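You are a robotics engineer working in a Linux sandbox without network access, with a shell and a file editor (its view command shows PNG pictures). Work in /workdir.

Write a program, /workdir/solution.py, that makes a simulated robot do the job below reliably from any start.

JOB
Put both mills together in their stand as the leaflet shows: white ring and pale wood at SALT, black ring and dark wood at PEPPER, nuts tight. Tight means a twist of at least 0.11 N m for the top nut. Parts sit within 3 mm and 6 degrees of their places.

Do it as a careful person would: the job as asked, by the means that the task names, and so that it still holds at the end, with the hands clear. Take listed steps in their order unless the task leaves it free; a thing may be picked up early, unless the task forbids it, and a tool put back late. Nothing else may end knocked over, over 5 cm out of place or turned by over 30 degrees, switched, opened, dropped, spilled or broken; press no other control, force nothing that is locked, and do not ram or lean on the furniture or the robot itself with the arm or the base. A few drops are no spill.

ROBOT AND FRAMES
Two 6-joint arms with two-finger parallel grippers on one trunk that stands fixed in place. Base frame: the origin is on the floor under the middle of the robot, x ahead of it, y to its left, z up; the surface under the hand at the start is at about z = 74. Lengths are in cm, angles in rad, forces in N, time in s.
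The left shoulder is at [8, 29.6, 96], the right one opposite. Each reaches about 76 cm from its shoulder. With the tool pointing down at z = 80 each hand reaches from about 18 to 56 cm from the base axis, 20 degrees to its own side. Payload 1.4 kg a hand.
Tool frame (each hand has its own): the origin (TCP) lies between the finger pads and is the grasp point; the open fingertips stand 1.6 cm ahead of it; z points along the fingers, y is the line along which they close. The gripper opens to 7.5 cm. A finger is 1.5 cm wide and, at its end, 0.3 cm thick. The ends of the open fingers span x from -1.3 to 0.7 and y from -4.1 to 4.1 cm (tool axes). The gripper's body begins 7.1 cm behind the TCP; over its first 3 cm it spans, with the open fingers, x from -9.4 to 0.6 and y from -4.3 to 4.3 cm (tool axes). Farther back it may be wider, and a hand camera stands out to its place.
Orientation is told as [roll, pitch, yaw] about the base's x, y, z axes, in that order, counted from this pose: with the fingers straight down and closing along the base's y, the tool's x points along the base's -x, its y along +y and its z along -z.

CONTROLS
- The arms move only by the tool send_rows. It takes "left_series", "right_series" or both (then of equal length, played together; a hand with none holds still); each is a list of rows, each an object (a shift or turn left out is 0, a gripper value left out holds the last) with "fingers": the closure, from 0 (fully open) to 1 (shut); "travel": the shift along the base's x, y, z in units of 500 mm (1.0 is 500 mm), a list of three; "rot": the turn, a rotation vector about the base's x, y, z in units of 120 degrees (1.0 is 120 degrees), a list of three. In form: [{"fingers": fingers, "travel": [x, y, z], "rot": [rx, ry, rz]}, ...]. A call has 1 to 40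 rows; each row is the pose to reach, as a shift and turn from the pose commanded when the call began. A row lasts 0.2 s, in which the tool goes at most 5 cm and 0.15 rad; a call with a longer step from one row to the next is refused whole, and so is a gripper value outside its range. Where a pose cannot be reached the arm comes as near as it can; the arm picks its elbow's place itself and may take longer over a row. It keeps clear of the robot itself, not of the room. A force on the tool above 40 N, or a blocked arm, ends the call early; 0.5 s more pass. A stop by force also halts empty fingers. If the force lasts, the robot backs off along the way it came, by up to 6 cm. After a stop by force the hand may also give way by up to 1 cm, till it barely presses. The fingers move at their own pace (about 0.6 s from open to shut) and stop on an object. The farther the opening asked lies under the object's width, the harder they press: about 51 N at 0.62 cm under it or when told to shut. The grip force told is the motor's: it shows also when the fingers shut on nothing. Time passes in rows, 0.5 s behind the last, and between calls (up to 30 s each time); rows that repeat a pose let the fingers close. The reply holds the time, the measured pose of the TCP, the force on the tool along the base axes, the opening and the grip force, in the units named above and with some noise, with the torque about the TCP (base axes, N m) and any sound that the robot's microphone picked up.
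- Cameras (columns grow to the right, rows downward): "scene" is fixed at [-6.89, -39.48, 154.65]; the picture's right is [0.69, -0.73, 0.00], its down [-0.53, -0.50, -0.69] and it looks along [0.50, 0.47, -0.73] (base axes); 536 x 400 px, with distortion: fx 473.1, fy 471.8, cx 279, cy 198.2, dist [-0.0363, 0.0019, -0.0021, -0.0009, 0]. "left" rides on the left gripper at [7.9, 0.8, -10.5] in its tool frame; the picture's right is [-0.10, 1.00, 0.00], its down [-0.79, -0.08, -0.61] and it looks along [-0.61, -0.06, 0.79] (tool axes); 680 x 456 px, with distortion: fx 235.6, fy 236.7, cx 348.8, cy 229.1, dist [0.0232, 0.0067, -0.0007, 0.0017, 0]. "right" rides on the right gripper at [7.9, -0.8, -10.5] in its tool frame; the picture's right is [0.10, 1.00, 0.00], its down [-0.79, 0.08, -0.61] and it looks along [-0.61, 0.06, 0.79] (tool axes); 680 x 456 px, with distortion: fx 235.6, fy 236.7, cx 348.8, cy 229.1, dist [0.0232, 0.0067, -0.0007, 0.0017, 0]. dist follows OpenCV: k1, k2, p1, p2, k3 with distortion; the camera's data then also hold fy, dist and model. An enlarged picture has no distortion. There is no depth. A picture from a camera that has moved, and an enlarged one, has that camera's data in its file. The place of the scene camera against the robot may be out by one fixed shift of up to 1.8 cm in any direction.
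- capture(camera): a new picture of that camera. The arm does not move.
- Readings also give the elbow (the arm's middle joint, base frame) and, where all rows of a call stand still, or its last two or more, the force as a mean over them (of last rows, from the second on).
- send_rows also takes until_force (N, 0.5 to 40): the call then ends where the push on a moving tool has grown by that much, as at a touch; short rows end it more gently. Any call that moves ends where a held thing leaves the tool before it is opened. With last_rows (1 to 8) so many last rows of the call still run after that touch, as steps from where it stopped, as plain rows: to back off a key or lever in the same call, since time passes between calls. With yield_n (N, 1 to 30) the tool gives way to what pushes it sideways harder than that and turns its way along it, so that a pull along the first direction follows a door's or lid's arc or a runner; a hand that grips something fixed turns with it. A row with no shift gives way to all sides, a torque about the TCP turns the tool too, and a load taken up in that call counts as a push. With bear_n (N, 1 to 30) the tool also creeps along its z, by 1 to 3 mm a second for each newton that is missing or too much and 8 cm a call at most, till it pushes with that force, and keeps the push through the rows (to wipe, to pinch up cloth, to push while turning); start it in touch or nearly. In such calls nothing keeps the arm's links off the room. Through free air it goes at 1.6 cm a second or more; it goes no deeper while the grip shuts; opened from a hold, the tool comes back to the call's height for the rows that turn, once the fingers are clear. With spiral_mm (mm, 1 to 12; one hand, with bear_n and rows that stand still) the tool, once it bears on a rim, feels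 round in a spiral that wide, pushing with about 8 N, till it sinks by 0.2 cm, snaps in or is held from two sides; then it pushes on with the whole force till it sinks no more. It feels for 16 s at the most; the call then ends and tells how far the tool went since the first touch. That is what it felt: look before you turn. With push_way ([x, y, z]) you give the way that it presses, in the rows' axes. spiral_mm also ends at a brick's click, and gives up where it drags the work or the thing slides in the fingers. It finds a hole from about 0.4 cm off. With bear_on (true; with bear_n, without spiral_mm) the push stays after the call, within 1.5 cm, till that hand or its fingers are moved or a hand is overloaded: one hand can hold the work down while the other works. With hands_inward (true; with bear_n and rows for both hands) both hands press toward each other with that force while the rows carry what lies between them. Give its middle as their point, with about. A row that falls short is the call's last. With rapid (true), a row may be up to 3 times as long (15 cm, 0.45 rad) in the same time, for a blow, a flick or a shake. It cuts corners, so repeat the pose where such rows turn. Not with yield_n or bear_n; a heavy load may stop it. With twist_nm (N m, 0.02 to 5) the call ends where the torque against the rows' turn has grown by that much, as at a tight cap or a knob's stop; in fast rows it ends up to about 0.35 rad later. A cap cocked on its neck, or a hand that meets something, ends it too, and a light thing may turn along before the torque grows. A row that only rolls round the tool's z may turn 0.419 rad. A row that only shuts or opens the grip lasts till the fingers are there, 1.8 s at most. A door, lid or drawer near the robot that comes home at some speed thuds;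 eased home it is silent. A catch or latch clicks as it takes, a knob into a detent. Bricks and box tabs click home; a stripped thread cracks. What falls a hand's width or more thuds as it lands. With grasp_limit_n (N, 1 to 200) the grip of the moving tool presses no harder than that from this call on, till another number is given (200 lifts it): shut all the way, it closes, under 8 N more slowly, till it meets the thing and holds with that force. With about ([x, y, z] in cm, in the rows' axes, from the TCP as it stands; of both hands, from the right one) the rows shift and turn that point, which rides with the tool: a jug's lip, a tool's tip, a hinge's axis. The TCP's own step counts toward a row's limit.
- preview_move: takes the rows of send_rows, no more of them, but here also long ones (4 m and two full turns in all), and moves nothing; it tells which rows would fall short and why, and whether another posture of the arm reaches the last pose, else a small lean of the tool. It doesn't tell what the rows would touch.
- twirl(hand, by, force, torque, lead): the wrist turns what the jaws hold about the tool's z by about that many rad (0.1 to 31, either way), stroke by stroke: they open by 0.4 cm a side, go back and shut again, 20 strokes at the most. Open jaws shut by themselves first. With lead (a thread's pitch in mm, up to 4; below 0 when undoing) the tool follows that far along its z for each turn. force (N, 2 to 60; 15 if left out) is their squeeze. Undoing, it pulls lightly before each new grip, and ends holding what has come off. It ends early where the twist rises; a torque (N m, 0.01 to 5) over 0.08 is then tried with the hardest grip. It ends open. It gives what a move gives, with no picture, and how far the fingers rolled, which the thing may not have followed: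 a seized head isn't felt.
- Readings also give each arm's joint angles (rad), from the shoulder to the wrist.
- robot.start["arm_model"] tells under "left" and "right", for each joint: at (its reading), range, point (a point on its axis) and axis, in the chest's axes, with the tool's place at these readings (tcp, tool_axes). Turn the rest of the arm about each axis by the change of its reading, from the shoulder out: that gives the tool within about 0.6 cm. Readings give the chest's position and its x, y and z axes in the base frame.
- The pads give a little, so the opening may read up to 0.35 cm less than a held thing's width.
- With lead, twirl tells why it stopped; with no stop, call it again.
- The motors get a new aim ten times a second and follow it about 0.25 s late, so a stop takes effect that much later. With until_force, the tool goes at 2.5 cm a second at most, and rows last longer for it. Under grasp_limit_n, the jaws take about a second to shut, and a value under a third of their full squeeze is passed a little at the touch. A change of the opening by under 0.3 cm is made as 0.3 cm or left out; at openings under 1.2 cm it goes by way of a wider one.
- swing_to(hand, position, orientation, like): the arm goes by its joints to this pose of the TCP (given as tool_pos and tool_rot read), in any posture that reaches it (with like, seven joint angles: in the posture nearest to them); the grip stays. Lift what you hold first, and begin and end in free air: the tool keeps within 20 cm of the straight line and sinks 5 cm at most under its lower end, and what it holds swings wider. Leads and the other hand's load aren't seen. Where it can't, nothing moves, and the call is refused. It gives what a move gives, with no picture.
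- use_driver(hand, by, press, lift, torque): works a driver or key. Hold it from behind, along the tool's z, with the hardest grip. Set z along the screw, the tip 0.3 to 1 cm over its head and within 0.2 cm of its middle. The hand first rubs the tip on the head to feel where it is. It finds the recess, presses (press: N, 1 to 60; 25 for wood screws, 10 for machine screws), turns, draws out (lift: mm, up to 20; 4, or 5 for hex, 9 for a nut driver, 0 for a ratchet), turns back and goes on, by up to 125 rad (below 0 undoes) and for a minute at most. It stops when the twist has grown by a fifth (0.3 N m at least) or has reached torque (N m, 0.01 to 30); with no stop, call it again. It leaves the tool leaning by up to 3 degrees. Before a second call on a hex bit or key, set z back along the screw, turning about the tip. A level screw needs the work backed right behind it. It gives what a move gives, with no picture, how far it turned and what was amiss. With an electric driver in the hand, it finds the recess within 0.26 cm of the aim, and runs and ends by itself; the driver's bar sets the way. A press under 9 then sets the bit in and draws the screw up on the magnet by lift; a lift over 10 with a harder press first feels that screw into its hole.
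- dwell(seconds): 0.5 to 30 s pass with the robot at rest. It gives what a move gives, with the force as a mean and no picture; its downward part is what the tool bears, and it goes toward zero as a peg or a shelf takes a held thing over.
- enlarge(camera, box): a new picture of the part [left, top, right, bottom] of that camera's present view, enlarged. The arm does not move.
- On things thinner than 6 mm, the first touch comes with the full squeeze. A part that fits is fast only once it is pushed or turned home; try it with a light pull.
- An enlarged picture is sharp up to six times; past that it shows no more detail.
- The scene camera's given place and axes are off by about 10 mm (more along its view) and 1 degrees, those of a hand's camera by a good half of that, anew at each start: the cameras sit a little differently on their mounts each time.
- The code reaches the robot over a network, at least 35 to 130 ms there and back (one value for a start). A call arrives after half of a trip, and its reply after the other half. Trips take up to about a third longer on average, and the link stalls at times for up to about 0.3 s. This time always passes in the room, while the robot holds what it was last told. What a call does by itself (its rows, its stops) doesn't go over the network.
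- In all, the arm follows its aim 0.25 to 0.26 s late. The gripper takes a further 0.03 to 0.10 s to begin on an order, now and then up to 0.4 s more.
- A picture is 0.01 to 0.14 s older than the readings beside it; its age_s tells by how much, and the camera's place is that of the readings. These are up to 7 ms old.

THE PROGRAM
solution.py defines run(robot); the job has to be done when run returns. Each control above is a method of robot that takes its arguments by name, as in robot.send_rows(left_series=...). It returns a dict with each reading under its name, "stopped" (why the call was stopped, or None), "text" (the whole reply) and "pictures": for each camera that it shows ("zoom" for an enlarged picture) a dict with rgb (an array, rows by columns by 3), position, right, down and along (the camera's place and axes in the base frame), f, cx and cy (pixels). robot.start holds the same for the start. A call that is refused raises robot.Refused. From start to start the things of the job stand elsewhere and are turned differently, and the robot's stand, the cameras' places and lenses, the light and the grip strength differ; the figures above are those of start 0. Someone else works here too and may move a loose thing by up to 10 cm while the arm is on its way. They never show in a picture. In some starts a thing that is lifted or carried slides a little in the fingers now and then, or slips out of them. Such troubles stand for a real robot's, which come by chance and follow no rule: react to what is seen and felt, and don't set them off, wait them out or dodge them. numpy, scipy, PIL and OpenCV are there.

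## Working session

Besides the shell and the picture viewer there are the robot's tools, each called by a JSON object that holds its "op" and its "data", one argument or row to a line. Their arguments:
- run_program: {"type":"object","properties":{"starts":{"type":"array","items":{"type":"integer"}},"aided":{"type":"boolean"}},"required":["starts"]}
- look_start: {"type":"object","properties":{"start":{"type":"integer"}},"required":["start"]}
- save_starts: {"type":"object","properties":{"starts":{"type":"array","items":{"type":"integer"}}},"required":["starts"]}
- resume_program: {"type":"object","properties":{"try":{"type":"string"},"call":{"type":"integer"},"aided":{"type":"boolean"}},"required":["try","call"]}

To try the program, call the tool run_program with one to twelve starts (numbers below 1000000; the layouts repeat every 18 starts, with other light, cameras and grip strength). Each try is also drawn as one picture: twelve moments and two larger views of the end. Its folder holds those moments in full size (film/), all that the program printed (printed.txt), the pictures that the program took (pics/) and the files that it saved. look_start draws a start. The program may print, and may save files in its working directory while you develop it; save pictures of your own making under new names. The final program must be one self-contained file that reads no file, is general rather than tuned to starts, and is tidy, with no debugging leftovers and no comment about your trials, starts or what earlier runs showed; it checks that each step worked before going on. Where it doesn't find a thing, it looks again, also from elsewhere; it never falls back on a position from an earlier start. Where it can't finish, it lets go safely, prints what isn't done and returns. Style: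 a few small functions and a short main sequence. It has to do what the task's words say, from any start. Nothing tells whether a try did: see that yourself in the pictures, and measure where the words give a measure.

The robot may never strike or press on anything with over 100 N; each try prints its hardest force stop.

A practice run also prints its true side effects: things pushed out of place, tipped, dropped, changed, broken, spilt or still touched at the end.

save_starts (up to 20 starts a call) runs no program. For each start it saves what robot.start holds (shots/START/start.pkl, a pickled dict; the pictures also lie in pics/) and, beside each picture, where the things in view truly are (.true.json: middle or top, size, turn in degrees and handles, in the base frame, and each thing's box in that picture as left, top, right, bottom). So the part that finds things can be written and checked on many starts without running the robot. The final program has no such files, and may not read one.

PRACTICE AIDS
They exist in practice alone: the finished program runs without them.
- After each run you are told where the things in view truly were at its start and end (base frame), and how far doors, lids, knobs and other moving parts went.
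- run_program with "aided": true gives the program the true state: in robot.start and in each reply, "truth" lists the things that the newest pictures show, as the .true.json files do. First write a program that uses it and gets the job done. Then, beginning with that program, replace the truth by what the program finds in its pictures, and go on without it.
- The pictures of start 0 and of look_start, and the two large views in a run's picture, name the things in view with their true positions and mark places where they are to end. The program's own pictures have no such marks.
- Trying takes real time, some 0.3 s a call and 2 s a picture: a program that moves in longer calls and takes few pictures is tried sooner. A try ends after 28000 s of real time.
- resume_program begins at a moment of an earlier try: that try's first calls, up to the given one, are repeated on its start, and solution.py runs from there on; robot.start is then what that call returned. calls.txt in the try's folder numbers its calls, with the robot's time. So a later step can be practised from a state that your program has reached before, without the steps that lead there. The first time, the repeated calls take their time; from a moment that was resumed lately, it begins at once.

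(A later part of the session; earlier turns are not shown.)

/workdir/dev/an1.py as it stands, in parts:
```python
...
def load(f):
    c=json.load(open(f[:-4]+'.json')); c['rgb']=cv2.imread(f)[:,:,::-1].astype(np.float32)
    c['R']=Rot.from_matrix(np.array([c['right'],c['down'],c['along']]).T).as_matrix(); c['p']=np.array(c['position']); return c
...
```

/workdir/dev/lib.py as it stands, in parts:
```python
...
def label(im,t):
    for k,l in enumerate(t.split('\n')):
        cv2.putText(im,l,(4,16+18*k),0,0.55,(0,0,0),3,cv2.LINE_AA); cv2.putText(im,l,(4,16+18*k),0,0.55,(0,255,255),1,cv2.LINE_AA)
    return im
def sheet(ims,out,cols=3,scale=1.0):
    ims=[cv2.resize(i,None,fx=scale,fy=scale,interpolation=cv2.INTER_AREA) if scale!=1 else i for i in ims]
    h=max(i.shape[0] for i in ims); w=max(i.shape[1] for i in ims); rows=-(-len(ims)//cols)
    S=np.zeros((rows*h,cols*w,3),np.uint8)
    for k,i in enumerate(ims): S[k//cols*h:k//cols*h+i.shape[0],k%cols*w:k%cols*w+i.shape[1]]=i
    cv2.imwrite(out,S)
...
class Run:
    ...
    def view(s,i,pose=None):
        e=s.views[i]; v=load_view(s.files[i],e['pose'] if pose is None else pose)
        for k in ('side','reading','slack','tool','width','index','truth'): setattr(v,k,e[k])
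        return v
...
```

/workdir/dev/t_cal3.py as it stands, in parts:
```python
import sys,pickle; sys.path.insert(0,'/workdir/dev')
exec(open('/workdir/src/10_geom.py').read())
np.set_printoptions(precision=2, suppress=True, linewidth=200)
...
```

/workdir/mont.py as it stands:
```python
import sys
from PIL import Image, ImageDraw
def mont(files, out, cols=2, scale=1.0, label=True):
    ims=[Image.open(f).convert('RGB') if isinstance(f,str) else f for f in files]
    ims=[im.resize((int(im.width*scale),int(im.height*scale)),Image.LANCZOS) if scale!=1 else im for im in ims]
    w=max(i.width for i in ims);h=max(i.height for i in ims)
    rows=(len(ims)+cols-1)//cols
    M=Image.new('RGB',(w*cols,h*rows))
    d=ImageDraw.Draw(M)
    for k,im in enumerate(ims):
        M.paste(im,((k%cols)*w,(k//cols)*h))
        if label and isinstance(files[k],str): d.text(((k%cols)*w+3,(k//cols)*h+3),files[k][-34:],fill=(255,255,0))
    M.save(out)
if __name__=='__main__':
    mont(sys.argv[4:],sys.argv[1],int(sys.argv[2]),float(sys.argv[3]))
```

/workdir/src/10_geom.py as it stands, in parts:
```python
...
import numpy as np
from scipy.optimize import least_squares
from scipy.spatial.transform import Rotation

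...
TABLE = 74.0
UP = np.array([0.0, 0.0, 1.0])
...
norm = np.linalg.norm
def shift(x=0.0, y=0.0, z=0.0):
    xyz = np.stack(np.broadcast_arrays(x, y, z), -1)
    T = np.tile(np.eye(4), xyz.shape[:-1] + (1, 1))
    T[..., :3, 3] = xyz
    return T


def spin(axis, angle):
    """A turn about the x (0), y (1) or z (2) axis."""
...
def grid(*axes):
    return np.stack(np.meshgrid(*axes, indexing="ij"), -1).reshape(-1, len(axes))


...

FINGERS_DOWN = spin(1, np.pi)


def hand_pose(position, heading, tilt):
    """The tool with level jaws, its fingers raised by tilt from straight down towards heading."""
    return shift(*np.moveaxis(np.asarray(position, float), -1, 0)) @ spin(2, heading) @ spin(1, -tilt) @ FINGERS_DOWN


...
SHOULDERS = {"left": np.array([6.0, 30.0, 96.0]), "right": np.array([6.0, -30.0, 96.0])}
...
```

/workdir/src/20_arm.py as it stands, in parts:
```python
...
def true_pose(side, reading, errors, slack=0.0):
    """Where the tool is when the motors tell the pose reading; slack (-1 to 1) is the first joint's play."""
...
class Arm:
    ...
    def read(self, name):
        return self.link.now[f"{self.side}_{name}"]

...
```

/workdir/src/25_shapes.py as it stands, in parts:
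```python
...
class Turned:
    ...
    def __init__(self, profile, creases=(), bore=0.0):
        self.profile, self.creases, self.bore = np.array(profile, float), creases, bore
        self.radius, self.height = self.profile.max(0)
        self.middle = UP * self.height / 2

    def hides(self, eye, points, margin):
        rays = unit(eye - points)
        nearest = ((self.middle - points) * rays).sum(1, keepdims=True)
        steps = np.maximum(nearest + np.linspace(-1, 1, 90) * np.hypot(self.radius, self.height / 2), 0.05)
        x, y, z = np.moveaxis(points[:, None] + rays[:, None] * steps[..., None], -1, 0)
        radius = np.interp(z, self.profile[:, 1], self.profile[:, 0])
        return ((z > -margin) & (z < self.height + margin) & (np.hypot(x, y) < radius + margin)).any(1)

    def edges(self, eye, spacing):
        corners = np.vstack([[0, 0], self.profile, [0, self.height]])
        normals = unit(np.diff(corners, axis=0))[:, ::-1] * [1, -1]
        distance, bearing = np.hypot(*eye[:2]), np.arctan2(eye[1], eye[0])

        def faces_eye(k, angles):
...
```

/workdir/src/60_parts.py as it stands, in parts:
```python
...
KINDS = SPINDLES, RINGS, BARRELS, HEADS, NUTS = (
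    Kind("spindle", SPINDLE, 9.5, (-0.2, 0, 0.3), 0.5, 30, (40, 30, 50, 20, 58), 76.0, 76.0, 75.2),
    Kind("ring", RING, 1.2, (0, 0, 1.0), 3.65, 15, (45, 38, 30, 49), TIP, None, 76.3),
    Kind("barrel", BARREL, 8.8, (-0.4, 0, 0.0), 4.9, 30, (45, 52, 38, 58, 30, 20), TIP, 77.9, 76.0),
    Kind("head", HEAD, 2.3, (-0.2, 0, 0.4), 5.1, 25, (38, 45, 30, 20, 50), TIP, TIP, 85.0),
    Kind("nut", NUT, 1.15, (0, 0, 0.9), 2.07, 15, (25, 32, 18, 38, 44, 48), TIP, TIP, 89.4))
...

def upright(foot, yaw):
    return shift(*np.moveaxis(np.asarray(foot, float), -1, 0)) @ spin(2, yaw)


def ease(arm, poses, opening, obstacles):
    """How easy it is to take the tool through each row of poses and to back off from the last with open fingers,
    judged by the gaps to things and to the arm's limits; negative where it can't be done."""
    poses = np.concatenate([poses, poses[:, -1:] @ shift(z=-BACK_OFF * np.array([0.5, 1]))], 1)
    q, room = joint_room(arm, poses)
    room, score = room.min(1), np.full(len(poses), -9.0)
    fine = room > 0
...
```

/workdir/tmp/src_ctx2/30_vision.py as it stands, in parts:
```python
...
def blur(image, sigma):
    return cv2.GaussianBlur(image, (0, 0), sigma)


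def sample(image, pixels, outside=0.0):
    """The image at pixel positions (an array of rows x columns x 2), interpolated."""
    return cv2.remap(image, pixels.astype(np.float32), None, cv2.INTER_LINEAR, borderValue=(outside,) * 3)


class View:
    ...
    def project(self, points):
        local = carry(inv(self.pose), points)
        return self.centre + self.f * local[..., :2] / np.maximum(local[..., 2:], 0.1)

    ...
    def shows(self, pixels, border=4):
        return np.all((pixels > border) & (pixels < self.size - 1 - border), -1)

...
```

```bash
cd /workdir/runs/015_start5 && head -4 log.txt | cut -c1-220;  grep "stroke\|first\|STOP\|TEXT" log.txt | sed -E 's/ +/ /g; s/\[ /[/g; s/^\[[^]]*\] //' | cut -c1-170; grep "step\| grip" log.txt | tail -75 | sed -E 's/ +/ /g; s/\[ /[/g; s/^\[[^]]*\] //; s/ F \[[^]]*\]//; s/stand 168.0//; s/(hand [-0-9.]+) \[[^]]*\]/\1/' | awk '/grip/{n=0} n++<7 || n==12'| cut -c1-150; tail -1 log.txt
```

```text
[   1 p  0  355.1] TEXT left hand out of reach, approached as far as the arm can: row 5 (row 5: the arm would meet the robot's body; short by 1.5 cm and 0.0 rad)
[   2 p  1  355.1] foot [40.48  6.6  90.11] 79.4141583225059
[   2 p  1  355.1] room [0.8  1.28 1.74 2.17 2.58 2.95 3.3  3.6  3.86 4.09 4.27 4.41 4.5  4.55 4.56 4.52 4.43 4.3  4.13 3.92 3.66 3.37 3.03 2.67 2.27 1.84 1.39 0.92]
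[   2 p  1  355.1] [115. 110. 105. 100.  95.  90.  85.  80.  75.  70.  65.  60.  55.  50.  45.  40.  35.  30.  25.  20.  15.  10.   5.   0.  -5. -10. -15. -20.]
TEXT left hand out of reach, approached as far as the arm can: row 5 (row 5: the arm would meet the robot's body; short by 1.5 cm and 0.0 rad)
first hand -19.8 [40.78 6.49 89.84] nut [40.7, 6.5, 90.9] 90.0 101.0 1 head -90.0 stand 168.0 T [-0.01, 0.0, 0.08] F [-5.0, -7.1, -0.7] w 2.11 g 16.1 a6 -17
stroke 0 hand -19.9 [40.71 6.69 90.18] nut [40.7, 6.7, 90.9] 90.0 -34.0 1 head -90.0 stand 168.0 T [0.01, 0.0, 0.04] F [-3.7, -4.7, -0.7] w 2.14 g 7.9 a6 -11
stroke 1 hand -20.1 [40.56 6.83 89.83] nut [40.5, 6.9, 90.8] 89.9 -168.0 1 head -92.0 stand 168.0 T [0.09, -0.02, 0.09] F [-4.9, -6.5, 0.0] w 2.09 g 12.6 a6 -3
stroke 2 hand -19.9 [40.72 6.58 90.02] nut [40.6, 6.7, 90.8] 89.9 57.0 0 head -92.0 stand 168.0 T [-0.04, 0.06, 0.03] F [1.8, 2.4, 1.1] w 2.09 g 7.3 a6 -12
stroke 3 hand -19.8 [40.6 6.78 89.72] nut [40.5, 6.8, 90.8] 89.8 -78.0 0 head -92.0 stand 168.0 T [0.1, 0.03, 0.07] F [-2.6, -4.2, 0.3] w 2.12 g 12.0 a6 -10
stroke 4 hand -19.7 [40.69 6.66 89.9 ] nut [40.6, 6.7, 90.7] 89.8 148.0 1 head -92.0 stand 168.0 T [-0.04, 0.03, 0.05] F [0.4, 2.5, 2.3] w 2.11 g 14.0 a6 -14
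stroke 5 hand -20.1 [40.87 6.55 90.27] nut [40.8, 6.5, 90.7] 89.8 14.0 1 head -91.0 stand 168.0 T [-0.03, -0.06, 0.11] F [-4.6, -6.7, 1.3] w 2.05 g 12.3 a6 -8
stroke 6 hand -19.9 [40.59 6.57 89.76] nut [40.5, 6.6, 90.6] 89.7 -121.0 1 head -92.0 stand 168.0 T [0.02, 0.01, 0.02] F [-3.3, -5.6, 0.0] w 2.11 g 8.1 a6 -9
stroke 7 hand -20.1 [40.54 6.6 89.71] nut [40.5, 6.6, 90.6] 89.7 104.0 1 head -92.0 stand 168.0 T [-0.03, 0.03, 0.0] F [-3.7, -5.9, 0.1] w 2.12 g 12.3 a6 -5
stroke 8 hand -20.0 [40.59 6.73 89.53] nut [40.5, 6.7, 90.6] 89.7 -31.0 0 head -91.0 stand 168.0 T [0.09, 0.03, 0.03] F [-0.3, -1.3, 0.2] w 2.11 g 14.3 a6 -6
stroke 9 hand -20.1 [40.53 6.7 89.47] nut [40.5, 6.7, 90.5] 89.6 -166.0 0 head -91.0 stand 168.0 T [0.08, 0.04, 0.03] F [-4.9, -8.1, 0.0] w 2.05 g 12.6 a6 -5
stroke 10 hand -20.0 [40.66 6.73 89.58] nut [40.7, 6.7, 90.5] 89.6 59.0 1 head -91.0 stand 168.0 T [0.08, -0.02, 0.04] F [-3.9, -5.9, 0.2] w 2.11 g 9.3 a6 -8
stroke 11 hand -19.9 [40.72 6.59 89.46] nut [40.5, 6.7, 90.5] 89.6 -75.0 0 head -91.0 stand 168.0 T [0.01, 0.03, 0.08] F [-5.0, -8.1, 0.0] w 2.14 g 8.0 a6 -13
stroke 12 hand -19.8 [40.38 6.76 89.3 ] nut [40.3, 6.8, 90.4] 89.5 152.0 1 head -91.0 stand 168.0 T [0.09, 0.09, 0.05] F [-4.3, -6.9, -2.5] w 2.09 g 13.9 a6 -11
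stroke 13 hand -20.0 [40.4 6.82 89.34] nut [40.3, 6.9, 90.4] 89.5 17.0 1 head -92.0 stand 168.0 T [0.12, 0.02, 0.09] F [-3.1, -6.6, -4.2] w 2.05 g 12.3 a6 -5
stroke 14 hand -20.1 [40.51 6.78 89.43] nut [40.4, 6.8, 90.4] 89.4 -118.0 0 head -92.0 stand 168.0 T [0.08, -0.01, 0.06] F [-3.0, -5.4, -2.4] w 2.12 g 9.3 a6 -5
grip hand 114.9 nut [40.6, 6.7, 90.5] 89.6 60.0 0 head -90.0  T [-0.06, 0.02, -0.02] w 2.14 g 8.1 a6 3
grip hand 115.2 nut [40.6, 6.7, 90.5] 89.5 -75.0 0 head -90.0  T [-0.05, 0.0, 0.02] w 2.11 g 14.2 a6 3
grip hand 115.3 nut [40.5, 6.7, 90.4] 89.5 152.0 0 head -91.0  T [-0.01, -0.01, 0.0] w 2.05 g 12.4 a6 6
grip hand 114.9 nut [40.4, 6.7, 90.4] 89.5 17.0 0 head -91.0  T [0.02, 0.01, -0.01] w 2.12 g 9.8 a6 0
grip hand 115.2 nut [40.5, 6.7, 90.3] 89.4 -118.0 0 head -91.0  T [0.0, 0.0, -0.01] w 2.12 g 12.1 a6 9
step 10 hand 104.7 nut [40.5, 6.7, 90.3] 89.4 -128.0 0 head -92.0  T [0.03, 0.06, 0.08] w 2.12 g 12.6 a6 0
step 10 hand 95.1 nut [40.5, 6.7, 90.3] 89.4 -138.0 0 head -92.0  T [0.12, -0.02, 0.06] w 2.12 g 12.4 a6 -7
step 10 hand 85.0 nut [40.4, 6.7, 90.3] 89.4 -148.0 0 head -92.0  T [0.04, 0.04, 0.06] w 2.12 g 12.4 a6 -4
step 10 hand 75.0 nut [40.5, 6.6, 90.3] 89.4 -158.0 0 head -92.0  T [-0.02, 0.04, 0.1] w 2.12 g 12.4 a6 -5
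step 10 hand 65.5 nut [40.4, 6.6, 90.3] 89.4 -167.0 0 head -92.0  T [0.0, 0.06, 0.12] w 2.12 g 12.0 a6 -13
step 10 hand 55.3 nut [40.4, 6.6, 90.3] 89.4 -168.0 0 head -92.0  T [-0.07, 0.03, 0.14] w 2.11 g 11.1 a6 -12
step 10 hand 5.3 nut [40.4, 6.7, 90.3] 89.4 -179.0 1 head -92.0  T [0.1, -0.01, 0.11] w 2.09 g 9.9 a6 -7
grip hand 114.8 nut [40.4, 6.7, 90.3] 89.4 -179.0 0 head -92.0  T [0.0, 0.0, 0.01] w 2.07 g 13.2 a6 9
step 10 hand 105.4 nut [40.5, 6.5, 90.3] 89.4 177.0 1 head -92.0  T [-0.05, 0.09, 0.12] w 2.05 g 12.2 a6 -15
step 10 hand 95.5 nut [40.4, 6.5, 90.3] 89.4 168.0 1 head -92.0  T [-0.07, 0.12, 0.16] w 2.05 g 12.6 a6 -15
step 10 hand 85.8 nut [40.4, 6.5, 90.3] 89.4 162.0 1 head -92.0  T [0.04, 0.02, 0.2] w 2.07 g 11.2 a6 -19
step 10 hand 75.9 nut [40.4, 6.6, 90.3] 89.4 159.0 1 head -92.0  T [-0.03, 0.04, 0.12] w 2.12 g 11.2 a6 -22
step 10 hand 65.9 nut [40.4, 6.6, 90.3] 89.4 158.0 1 head -92.0  T [0.0, 0.1, 0.13] w 2.12 g 12.2 a6 -22
step 10 hand 55.4 nut [40.4, 6.7, 90.3] 89.4 158.0 0 head -92.0  T [-0.02, 0.08, 0.1] w 2.11 g 10.0 a6 -14
step 10 hand 6.1 nut [40.3, 6.7, 90.3] 89.4 157.0 1 head -92.0  T [0.08, -0.01, 0.18] w 2.11 g 10.4 a6 -24
grip hand 115.1 nut [40.5, 6.7, 90.3] 89.4 158.0 0 head -91.0  T [0.05, -0.05, 0.01] w 2.07 g 15.7 a6 0
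step 20 hand 105.8 nut [40.4, 6.6, 90.3] 89.4 149.0 0 head -92.0  T [-0.01, 0.08, 0.16] w 2.07 g 16.1 a6 -21
step 20 hand 95.9 nut [40.4, 6.6, 90.3] 89.4 140.0 1 head -92.0  T [-0.04, 0.1, 0.15] w 2.07 g 16.4 a6 -21
step 20 hand 86.1 nut [40.4, 6.6, 90.3] 89.4 130.0 1 head -92.0  T [-0.04, 0.09, 0.22] w 2.07 g 15.9 a6 -25
step 20 hand 76.1 nut [40.4, 6.7, 90.3] 89.4 121.0 1 head -92.0  T [-0.07, 0.04, 0.24] w 2.09 g 16.3 a6 -25
step 20 hand 65.8 nut [40.4, 6.7, 90.3] 89.4 120.0 0 head -92.0  T [-0.11, 0.09, 0.13] w 2.11 g 18.3 a6 -20
step 20 hand 55.5 nut [40.4, 6.7, 90.3] 89.4 120.0 0 head -92.0  T [0.01, 0.09, 0.14] w 2.09 g 17.4 a6 -14
step 20 hand 6.6 nut [40.3, 6.7, 90.3] 89.4 120.0 1 head -92.0  T [0.1, -0.06, 0.25] w 2.05 g 17.5 a6 -33
grip hand 115.0 nut [40.4, 6.7, 90.3] 89.4 121.0 0 head -91.0  T [0.04, 0.0, 0.02] w 2.03 g 34.7 a6 2
step 35 hand 106.8 nut [40.4, 6.7, 90.3] 89.4 120.0 0 head -92.0  T [-0.07, 0.1, 0.39] w 2.09 g 36.9 a6 -40
step 35 hand 96.4 nut [40.4, 6.7, 90.3] 89.4 120.0 1 head -92.0  T [-0.1, 0.13, 0.25] w 2.09 g 36.6 a6 -27
step 35 hand 86.0 nut [40.4, 6.7, 90.3] 89.4 120.0 1 head -92.0  T [-0.02, 0.13, 0.16] w 2.02 g 32.6 a6 -21
step 35 hand 77.2 nut [40.3, 6.7, 90.3] 89.4 119.0 1 head -92.0  T [-0.04, 0.1, 0.42] w 2.03 g 34.5 a6 -41
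step 35 hand 67.1 nut [40.3, 6.7, 90.3] 89.4 119.0 1 head -92.0  T [-0.02, 0.03, 0.36] w 2.09 g 36.1 a6 -40
step 35 hand 56.2 nut [40.3, 6.7, 90.3] 89.4 120.0 1 head -92.0  T [-0.07, 0.08, 0.23] w 2.05 g 35.4 a6 -23
step 35 hand 7.7 nut [40.4, 6.8, 90.3] 89.4 119.0 1 head -92.0  T [0.05, -0.01, 0.46] w 2.03 g 33.2 a6 -51
grip hand 114.9 nut [40.5, 6.7, 90.3] 89.4 121.0 0 head -91.0  T [0.06, -0.02, -0.02] w 2.03 g 47.2 a6 0
step 50 hand 107.2 nut [40.4, 6.7, 90.3] 89.4 119.0 0 head -92.0  T [-0.06, 0.04, 0.5] w 2.05 g 49.2 a6 -48
step 50 hand 96.8 nut [40.4, 6.7, 90.3] 89.4 119.0 0 head -92.0  T [-0.09, 0.09, 0.33] w 2.07 g 49.7 a6 -34
step 50 hand 86.2 nut [40.4, 6.7, 90.3] 89.4 119.0 0 head -92.0  T [0.01, 0.0, 0.24] w 2.02 g 46.2 a6 -23
step 50 hand 78.0 nut [40.3, 6.7, 90.3] 89.4 119.0 1 head -93.0  T [-0.11, 0.1, 0.49] w 2.02 g 46.0 a6 -54
step 50 hand 67.9 nut [40.3, 6.7, 90.3] 89.4 119.0 1 head -92.0  T [0.05, -0.06, 0.46] w 2.07 g 50.3 a6 -51
step 50 hand 56.6 nut [40.4, 6.7, 90.3] 89.4 119.0 1 head -92.0  T [-0.06, 0.0, 0.28] w 2.05 g 49.2 a6 -30
step 50 hand 7.7 nut [40.3, 6.8, 90.3] 89.4 118.0 1 head -93.0  T [0.06, -0.04, 0.48] w 2.02 g 46.4 a6 -51
grip hand 115.1 nut [40.5, 6.7, 90.3] 89.4 119.0 0 head -92.0  T [-0.02, 0.05, -0.02] w 2.02 g 47.2 a6 1
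[ 202 p  6  780.6] real 1257.4476900100708
```

```bash
cd /workdir
cat > tmp/a.py <<'E'
exec(open('dev/lib.py').read())
ims=[]
for s,ks in ((0,(4,5)),(3,(16,17)),(7,(2,15))):
    r=Run(f'008_start{s}'); S=[i for i,v in r.views.items() if v.get('tag')=='survey']
    for k in ks: ims.append(label(cv2.imread(r.files[S[k]]),f'{s} {k}'))
sheet(ims,'tmp/o.png',2,0.8)
E
python3 tmp/a.py
```

```text
(no output)
```

View /workdir/tmp/o.png

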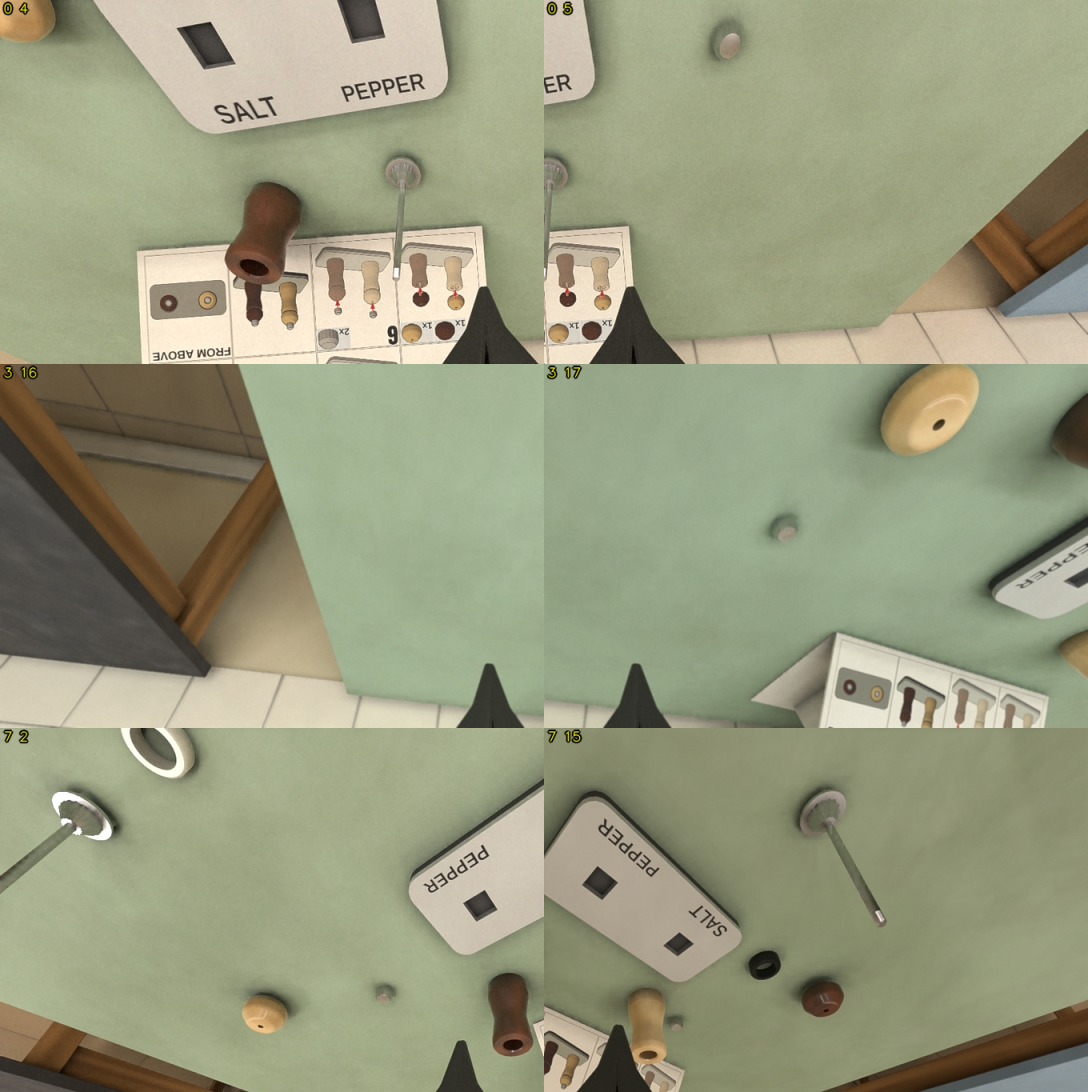

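{"op": "save_starts", "data": {
  "starts": [22,27,29,31,32,47,49,67]
}}

```text
shots/22: start.pkl, pics/000_scene.true.json, pics/000_right.true.json, pics/000_left.true.json
shots/27: start.pkl, pics/000_scene.true.json, pics/000_right.true.json, pics/000_left.true.json
shots/29: start.pkl, pics/000_scene.true.json, pics/000_right.true.json, pics/000_left.true.json
shots/31: start.pkl, pics/000_scene.true.json, pics/000_right.true.json, pics/000_left.true.json
shots/32: start.pkl, pics/000_scene.true.json, pics/000_right.true.json, pics/000_left.true.json
shots/47: start.pkl, pics/000_scene.true.json, pics/000_right.true.json, pics/000_left.true.json
shots/49: start.pkl, pics/000_scene.true.json, pics/000_right.true.json, pics/000_left.true.json
shots/67: start.pkl, pics/000_scene.true.json, pics/000_right.true.json, pics/000_left.true.json
```

```bash
cd /workdir && cat > tmp/a.py <<'E'
import pickle,glob,numpy as np,json
for d in sorted(glob.glob('runs/008_*')+glob.glob('runs/010_*')+glob.glob('runs/014_*')):
    s=int(d.split('start')[1]); T0=json.load(open(f'shots/{s}/pics/000_scene.true.json'))['things']; seen=[]
    for e in pickle.load(open(d+'/log.pkl','rb')):
        if e['kind']!='call': continue
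        for t in e['now'].get('truth') or []:
            if abs(t['foot_top_z'][0]-74)>0.05: continue
            c=np.array(t['centre']); ds=[np.linalg.norm(c-u['centre']) for u in T0+seen if u['name']==t['name']]
            if not ds or min(ds)>2:
                seen.append(t)
                if e['n']>3: print(d[5:],e['n'],t['name'],t['centre'],t['tilt'],'d %.1f'%min(ds or [99]),'L',e['now']['left_tool_pos'],'R',e['now']['right_tool_pos'])
E
python3 tmp/a.py | cut -c1-150
```

```text
008_start0 14 mills leaflet [83.2, 10.5, 87.3] 0 d 99.0 L [46.44, 4.5, 102.11] R [28.68, -49.13, 99.15]
008_start1 14 mills leaflet [86.5, 3.6, 87.3] 0 d 99.0 L [46.08, 4.47, 102.02] R [28.85, -49.15, 99.05]
008_start10 17 mills leaflet [86.7, 16.4, 87.3] 0 d 99.0 L [53.98, 30.27, 101.31] R [28.79, -49.26, 99.26]
008_start11 14 mills leaflet [88.0, 4.0, 87.3] 0 d 99.0 L [46.82, 4.25, 102.18] R [28.9, -49.22, 99.25]
008_start2 17 mills leaflet [85.9, 16.8, 87.3] 0 d 99.0 L [54.17, 30.06, 101.24] R [28.96, -49.47, 98.8]
008_start3 17 mills leaflet [88.0, 18.5, 87.3] 0 d 99.0 L [54.27, 30.28, 101.33] R [29.13, -49.33, 99.05]
008_start4 63 mills leaflet [93.9, 7.1, 87.3] 0 d 99.0 L [60.11, 24.85, 96.18] R [28.65, -49.31, 99.21]
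008_start5 14 mills leaflet [83.8, -2.0, 87.3] 0 d 99.0 L [46.34, 4.35, 101.94] R [28.98, -49.16, 99.18]
008_start6 63 mills leaflet [89.6, 5.7, 87.3] 0 d 99.0 L [60.26, 20.81, 96.25] R [28.96, -49.24, 99.1]
008_start7 17 mills leaflet [87.2, 15.9, 87.3] 0 d 99.0 L [54.13, 30.05, 101.43] R [29.02, -49.33, 98.99]
008_start8 14 mills leaflet [83.9, 11.0, 87.3] 0 d 99.0 L [46.49, 4.72, 102.03] R [28.74, -49.08, 99.2]
008_start9 14 mills leaflet [84.3, 8.7, 87.3] 0 d 99.0 L [46.04, 4.28, 101.81] R [28.91, -49.33, 99.03]
010_start0 156 grinding ring [65.2, 22.0, 74.8] 0 d 26.2 L [51.79, 23.56, 80.81] R [48.05, 8.18, 99.07]
010_start0 283 mill head [65.0, 2.4, 76.2] 180 d 14.9 L [52.59, 23.29, 92.82] R [50.14, 11.43, 97.82]
010_start2 262 top nut [39.2, 13.8, 74.9] 179 d 40.0 L [26.26, 21.39, 100.48] R [33.54, 7.75, 91.89]
010_start5 29 mills leaflet [83.8, -2.0, 87.3] 0 d 99.0 L [55.16, 15.64, 95.66] R [27.59, -51.17, 100.7]
010_start8 27 mills leaflet [83.9, 11.0, 87.3] 0 d 99.0 L [59.65, 20.22, 96.17] R [27.72, -51.24, 100.79]
014_start5 29 mills leaflet [83.8, -2.0, 87.3] 0 d 99.0 L [55.28, 15.77, 96.55] R [27.11, -51.2, 100.95]
014_start5 484 mill spindle [39.0, -4.0, 77.6] 102 d 23.0 L [28.16, 10.89, 96.65] R [40.92, 6.1, 90.83]
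```

```bash
cd /workdir && python3 - <<'E'
import json,numpy as np
for group in ((4,22),(9,27),(11,29,47),(13,31,49,67),(14,32)):
    for s in group:
        T=json.load(open(f'shots/{s}/pics/000_scene.true.json'))['things']
        out=[]
        for t in T:
            c=np.array(t['centre']); r=min(np.hypot(c[0]-6,c[1]-y) for y in (30,-30))
            if (r>66 and 'leaf' not in t['name']) or t['tilt'] or 'stand' in t['name']: out.append(f"{t['name'].split()[-1]} {t['centre'][:2]} r{r:.1f} t{t['tilt']}")
        print(s,len(T),' | '.join(out))
E
```

```text
4 11 stand [56.9, 5.7] r56.4 t0 | head [75.8, -31.8] r69.8 t0
22 11 stand [56.9, 5.7] r56.4 t0 | head [75.8, -31.8] r69.8 t0
9 11 stand [50.5, 11.2] r48.3 t0 | nut [70.3, 2.6] r69.9 t0
27 11 stand [50.5, 11.2] r48.3 t0 | nut [70.3, 2.6] r69.9 t0
11 11 stand [56.4, 13.1] r53.2 t0 | nut [79.7, 32.4] r73.7 t0
29 11 stand [56.4, 13.1] r53.2 t0 | nut [79.7, 32.4] r73.7 t0
47 11 stand [56.4, 13.1] r53.2 t0 | nut [79.7, 32.4] r73.7 t0
13 12 stand [46.1, -23.1] r40.7 t0 | barrel [13.6, -56.7] r27.8 t92 | nut [78.1, -18.1] r73.1 t0
31 11 stand [46.1, -23.1] r40.7 t0 | barrel [13.6, -56.7] r27.8 t92 | nut [78.1, -18.1] r73.1 t0
49 11 stand [46.1, -23.1] r40.7 t0 | barrel [13.6, -56.7] r27.8 t92 | nut [78.1, -18.1] r73.1 t0
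67 11 stand [46.1, -23.1] r40.7 t0 | barrel [13.6, -56.7] r27.8 t92 | nut [78.1, -18.1] r73.1 t0
14 11 stand [59.7, 3.6] r59.8 t0 | nut [73.7, -7.2] r71.4 t0
32 11 stand [59.7, 3.6] r59.8 t0 | nut [73.7, -7.2] r71.4 t0
```

```bash
cd /workdir && python3 mont.py tmp/o.png 2 1.0 shots/13/pics/000_scene.png shots/13/pics/000_right.png shots/11/pics/000_scene.png shots/14/pics/000_scene.png
```

```text
(no output)
```

View /workdir/tmp/o.png

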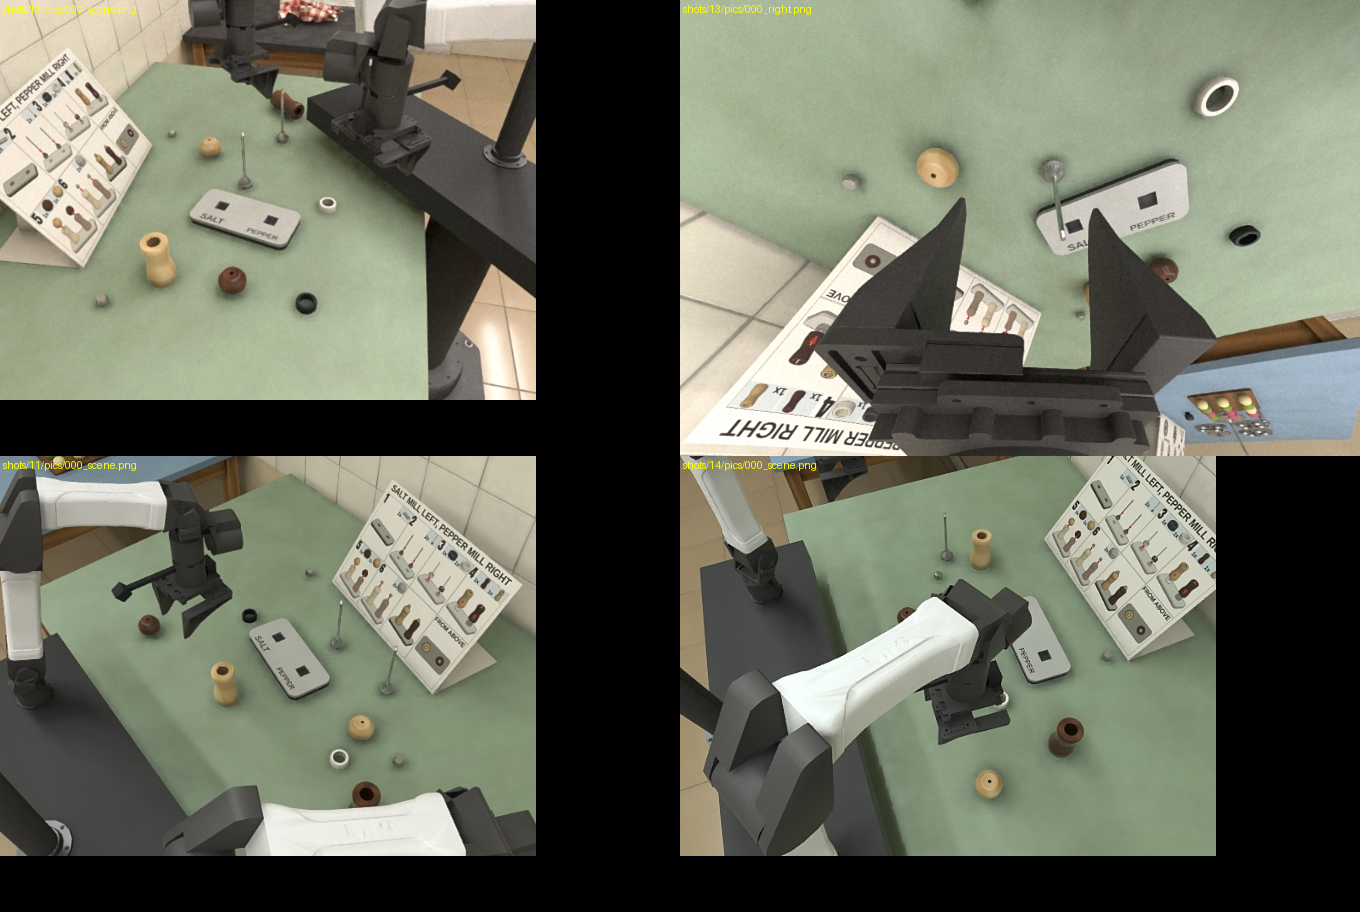

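```bash
cd /workdir && cat >> dev/lib.py <<'E'
def survey_views(s):
    r=Run(f'008_start{s}'); cal=[e for e in r.log if e['kind']=='cal'][-1]; out=[]
    for i,e in r.views.items():
        if e.get('tag')=='survey':
            err=cal['x'][3:].reshape(2,-1)[int(e['side']=='right')]
            tool=true_pose(e['side'],e['reading'],err,e['slack']); v=r.view(i,tool@cal['mounts'][e['side']][0]); v.tool=tool; v.raw=e['pose']; out.append(v)
    return out
def things(s): return json.load(open(f'/workdir/shots/{s}/pics/000_scene.true.json'))['things']
E
cat > tmp/a.py <<'E'
exec(open('dev/lib.py').read())
for s in range(12):
    V=survey_views(s); row=[]
    for side in SHOULDERS:
        meds=[]
        for v in V:
            if v.side!=side: continue
            pts=grid(np.arange(25,70,1.),np.arange(-45,45,1.),[74]); px=v.project(pts); px=px[v.shows(px)]
            if len(px)<300: continue
            c=np.log(sample(v.rgb,px[None])[0]+8); meds.append(np.median(np.c_[c[:,1]-c[:,0],c[:,1]-c[:,2],c[:,1]],0))
        meds=np.array(meds); row.append(f'{np.median(meds,0)} +-{np.abs(meds-np.median(meds,0)).max(0)}')
    print(s,*row)
E
python3 tmp/a.py
```

```text
0 [0.04 0.21 5.18] +-[0.   0.01 0.09] [0.02 0.23 5.17] +-[0.   0.01 0.11]
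1 [0.12 0.21 5.14] +-[0.   0.02 0.15] [0.09 0.21 4.96] +-[0.01 0.02 0.07]
2 [0.05 0.27 5.11] +-[0.   0.02 0.14] [0.09 0.25 5.09] +-[0.   0.02 0.11]
3 [0.11 0.17 5.12] +-[0.   0.01 0.07] [0.1  0.18 5.18] +-[0.   0.01 0.11]
4 [0.07 0.19 5.06] +-[0.   0.02 0.07] [-0.03  0.25  5.06] +-[0.   0.02 0.06]
5 [0.02 0.24 5.02] +-[0.   0.02 0.07] [0.1  0.19 4.95] +-[0.   0.01 0.14]
6 [0.01 0.22 5.09] +-[0.   0.01 0.16] [0.05 0.22 5.16] +-[0.   0.02 0.16]
7 [0.05 0.22 5.19] +-[0.   0.02 0.13] [0.03 0.24 5.02] +-[0.   0.01 0.12]
8 [0.07 0.26 5.1 ] +-[0.   0.02 0.11] [0.03 0.28 5.01] +-[0.   0.01 0.08]
9 [0.12 0.19 5.22] +-[0.   0.01 0.08] [0.12 0.21 5.33] +-[0.   0.01 0.13]
10 [0.07 0.22 5.04] +-[0.   0.01 0.1 ] [0.05 0.23 4.89] +-[0.01 0.01 0.09]
11 [0.04 0.2  5.24] +-[0.   0.02 0.13] [0.08 0.18 5.14] +-[0.   0.01 0.07]
```

```bash
cd /workdir && cat > tmp/a.py <<'E'
exec(open('dev/lib.py').read())
def tints(rgb):
    r,g,b=np.moveaxis(np.log(rgb+8),-1,0); return np.stack([(g-r)/0.04,(g-b)/0.09,g/0.8],-1)
ims=[]
for s,ks in ((0,(4,5)),(3,(17,)),(7,(2,15)),(4,(15,))):
    V=survey_views(s)
    for k in ks:
        v=V[k]; v0=[u for u in V if u.side==v.side]
        pts=grid(np.arange(25,70,1.),np.arange(-45,45,1.),[74]); cs=[]
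        for u in v0:
            px=u.project(pts); px=px[u.shows(px)]
            if len(px)>300: cs.append(sample(u.rgb,px[None])[0])
        ref=np.median(tints(np.vstack(cs)),0)
        odd=norm(tints(blur(v.rgb,1.3))-ref,axis=-1)
        ims.append(label(cv2.applyColorMap(np.clip(odd*128,0,255).astype(np.uint8),cv2.COLORMAP_JET),f'{s} {k}'))
sheet(ims,'tmp/o.png',3,0.62)
E
python3 tmp/a.py
```

```text
(no output)
```

View /workdir/tmp/o.png

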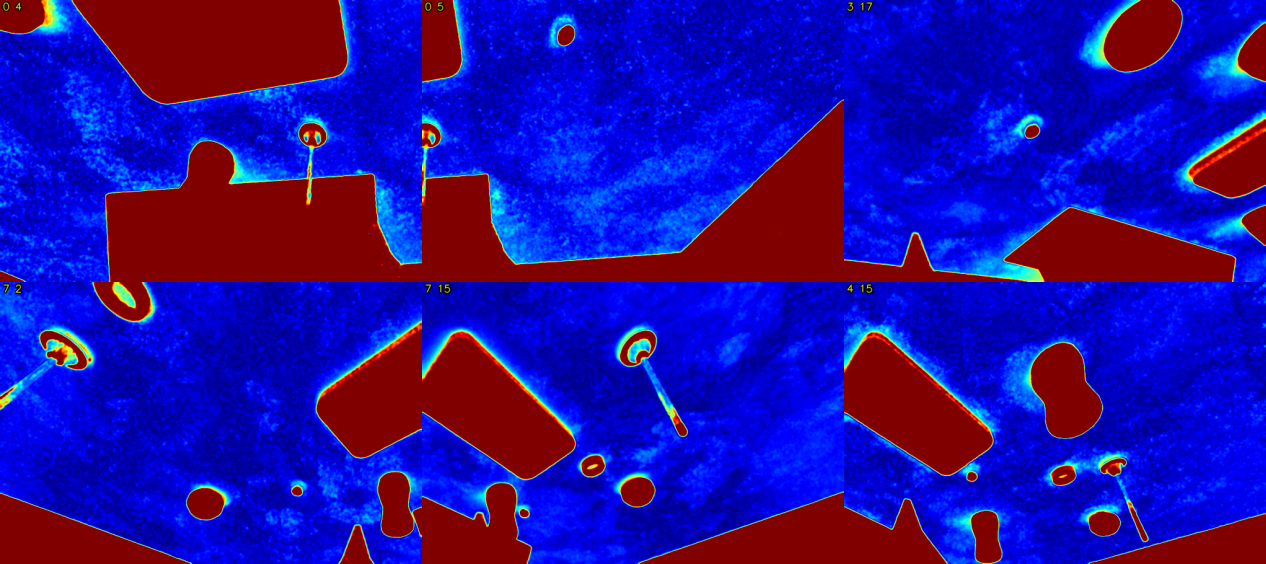

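```bash
cd /workdir && cp -r src tmp/src_ctx3 && python3 - <<'E'
import re
def sub(f,a,b,n=1):
    s=open(f).read(); assert s.count(a)>=1,(f,a); open(f,'w').write(s.replace(a,b) if n==0 else s.replace(a,b,n))
sub('src/10_geom.py','from scipy.optimize import least_squares\n','from scipy.linalg import block_diag\nfrom scipy.optimize import least_squares\nfrom scipy.spatial import ConvexHull\n')
sub('src/10_geom.py','''FINGERS_DOWN = spin(1, np.pi)
''','''def upright(foot, yaw):
    return shift(*np.moveaxis(np.asarray(foot, float), -1, 0)) @ spin(2, yaw)


def yaw_of(T):
    return np.arctan2(T[..., 1, 0], T[..., 0, 0])


FINGERS_DOWN = spin(1, np.pi)
''')
sub('src/10_geom.py','return shift(*np.moveaxis(np.asarray(position, float), -1, 0)) @ spin(2, heading) @ spin(1, -tilt) @ FINGERS_DOWN','return upright(position, heading) @ spin(1, -tilt) @ FINGERS_DOWN')
sub('src/25_shapes.py','''        self.middle = UP * self.height / 2

''','''        self.middle = UP * self.height / 2
        heights = np.linspace(0, self.height, 100)
        self.heart = UP * np.average(heights, weights=np.interp(heights, *self.profile.T[::-1]) ** 2)

    def rests(self):
        """The poses in which it can rest on the table with its heart over the origin, upright first."""
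        section = np.vstack([self.profile, self.profile * [-1, 1]]) - self.heart[1:]
        hull, poses = ConvexHull(section), []
        for ends, (outward, upward, offset) in zip(section[hull.simplices], hull.equations):
            along = ends @ [-upward, outward]
            if outward > -1e-6 and along.min() < -0.2 and along.max() > 0.2:
                poses.append(shift(z=TABLE - offset) @ spin(1, np.arctan2(abs(outward), -upward)) @ shift(*-self.heart))
        return sorted(poses, key=lambda T: -T[2, 2])

''')
E
cat > tmp/a.py <<'E'
exec(open('dev/lib.py').read())
for k in KINDS: print(k.name,k.shape.heart,[(round(np.degrees(np.arccos(T[2,2]))),T[:3,3].round(2).tolist()) for T in k.shape.rests()])
E
python3 tmp/a.py
```

```text
spindle [0.   0.   3.07] [(0, [0.0, 0.0, 74.0]), (96, [-3.06, 0.0, 75.86])]
ring [0.   0.   0.79] [(0, [0.0, 0.0, 74.0]), (90, [-0.79, 0.0, 75.9]), (180, [-0.0, 0.0, 75.6])]
barrel [0.   0.   4.63] [(0, [0.0, 0.0, 74.0]), (92, [-4.62, 0.0, 76.75]), (180, [-0.0, 0.0, 83.8])]
head [0.   0.   2.37] [(0, [0.0, 0.0, 74.0]), (34, [-1.34, 0.0, 74.53]), (59, [-2.03, 0.0, 75.4]), (89, [-2.37, 0.0, 76.54]), (126, [-1.92, 0.0, 77.87]), (180, [-0.0, 0.0, 78.4])]
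nut [0.   0.   0.92] [(0, [0.0, 0.0, 74.0]), (90, [-0.92, 0.0, 75.08]), (125, [-0.75, 0.0, 75.69]), (180, [-0.0, 0.0, 75.8])]
```

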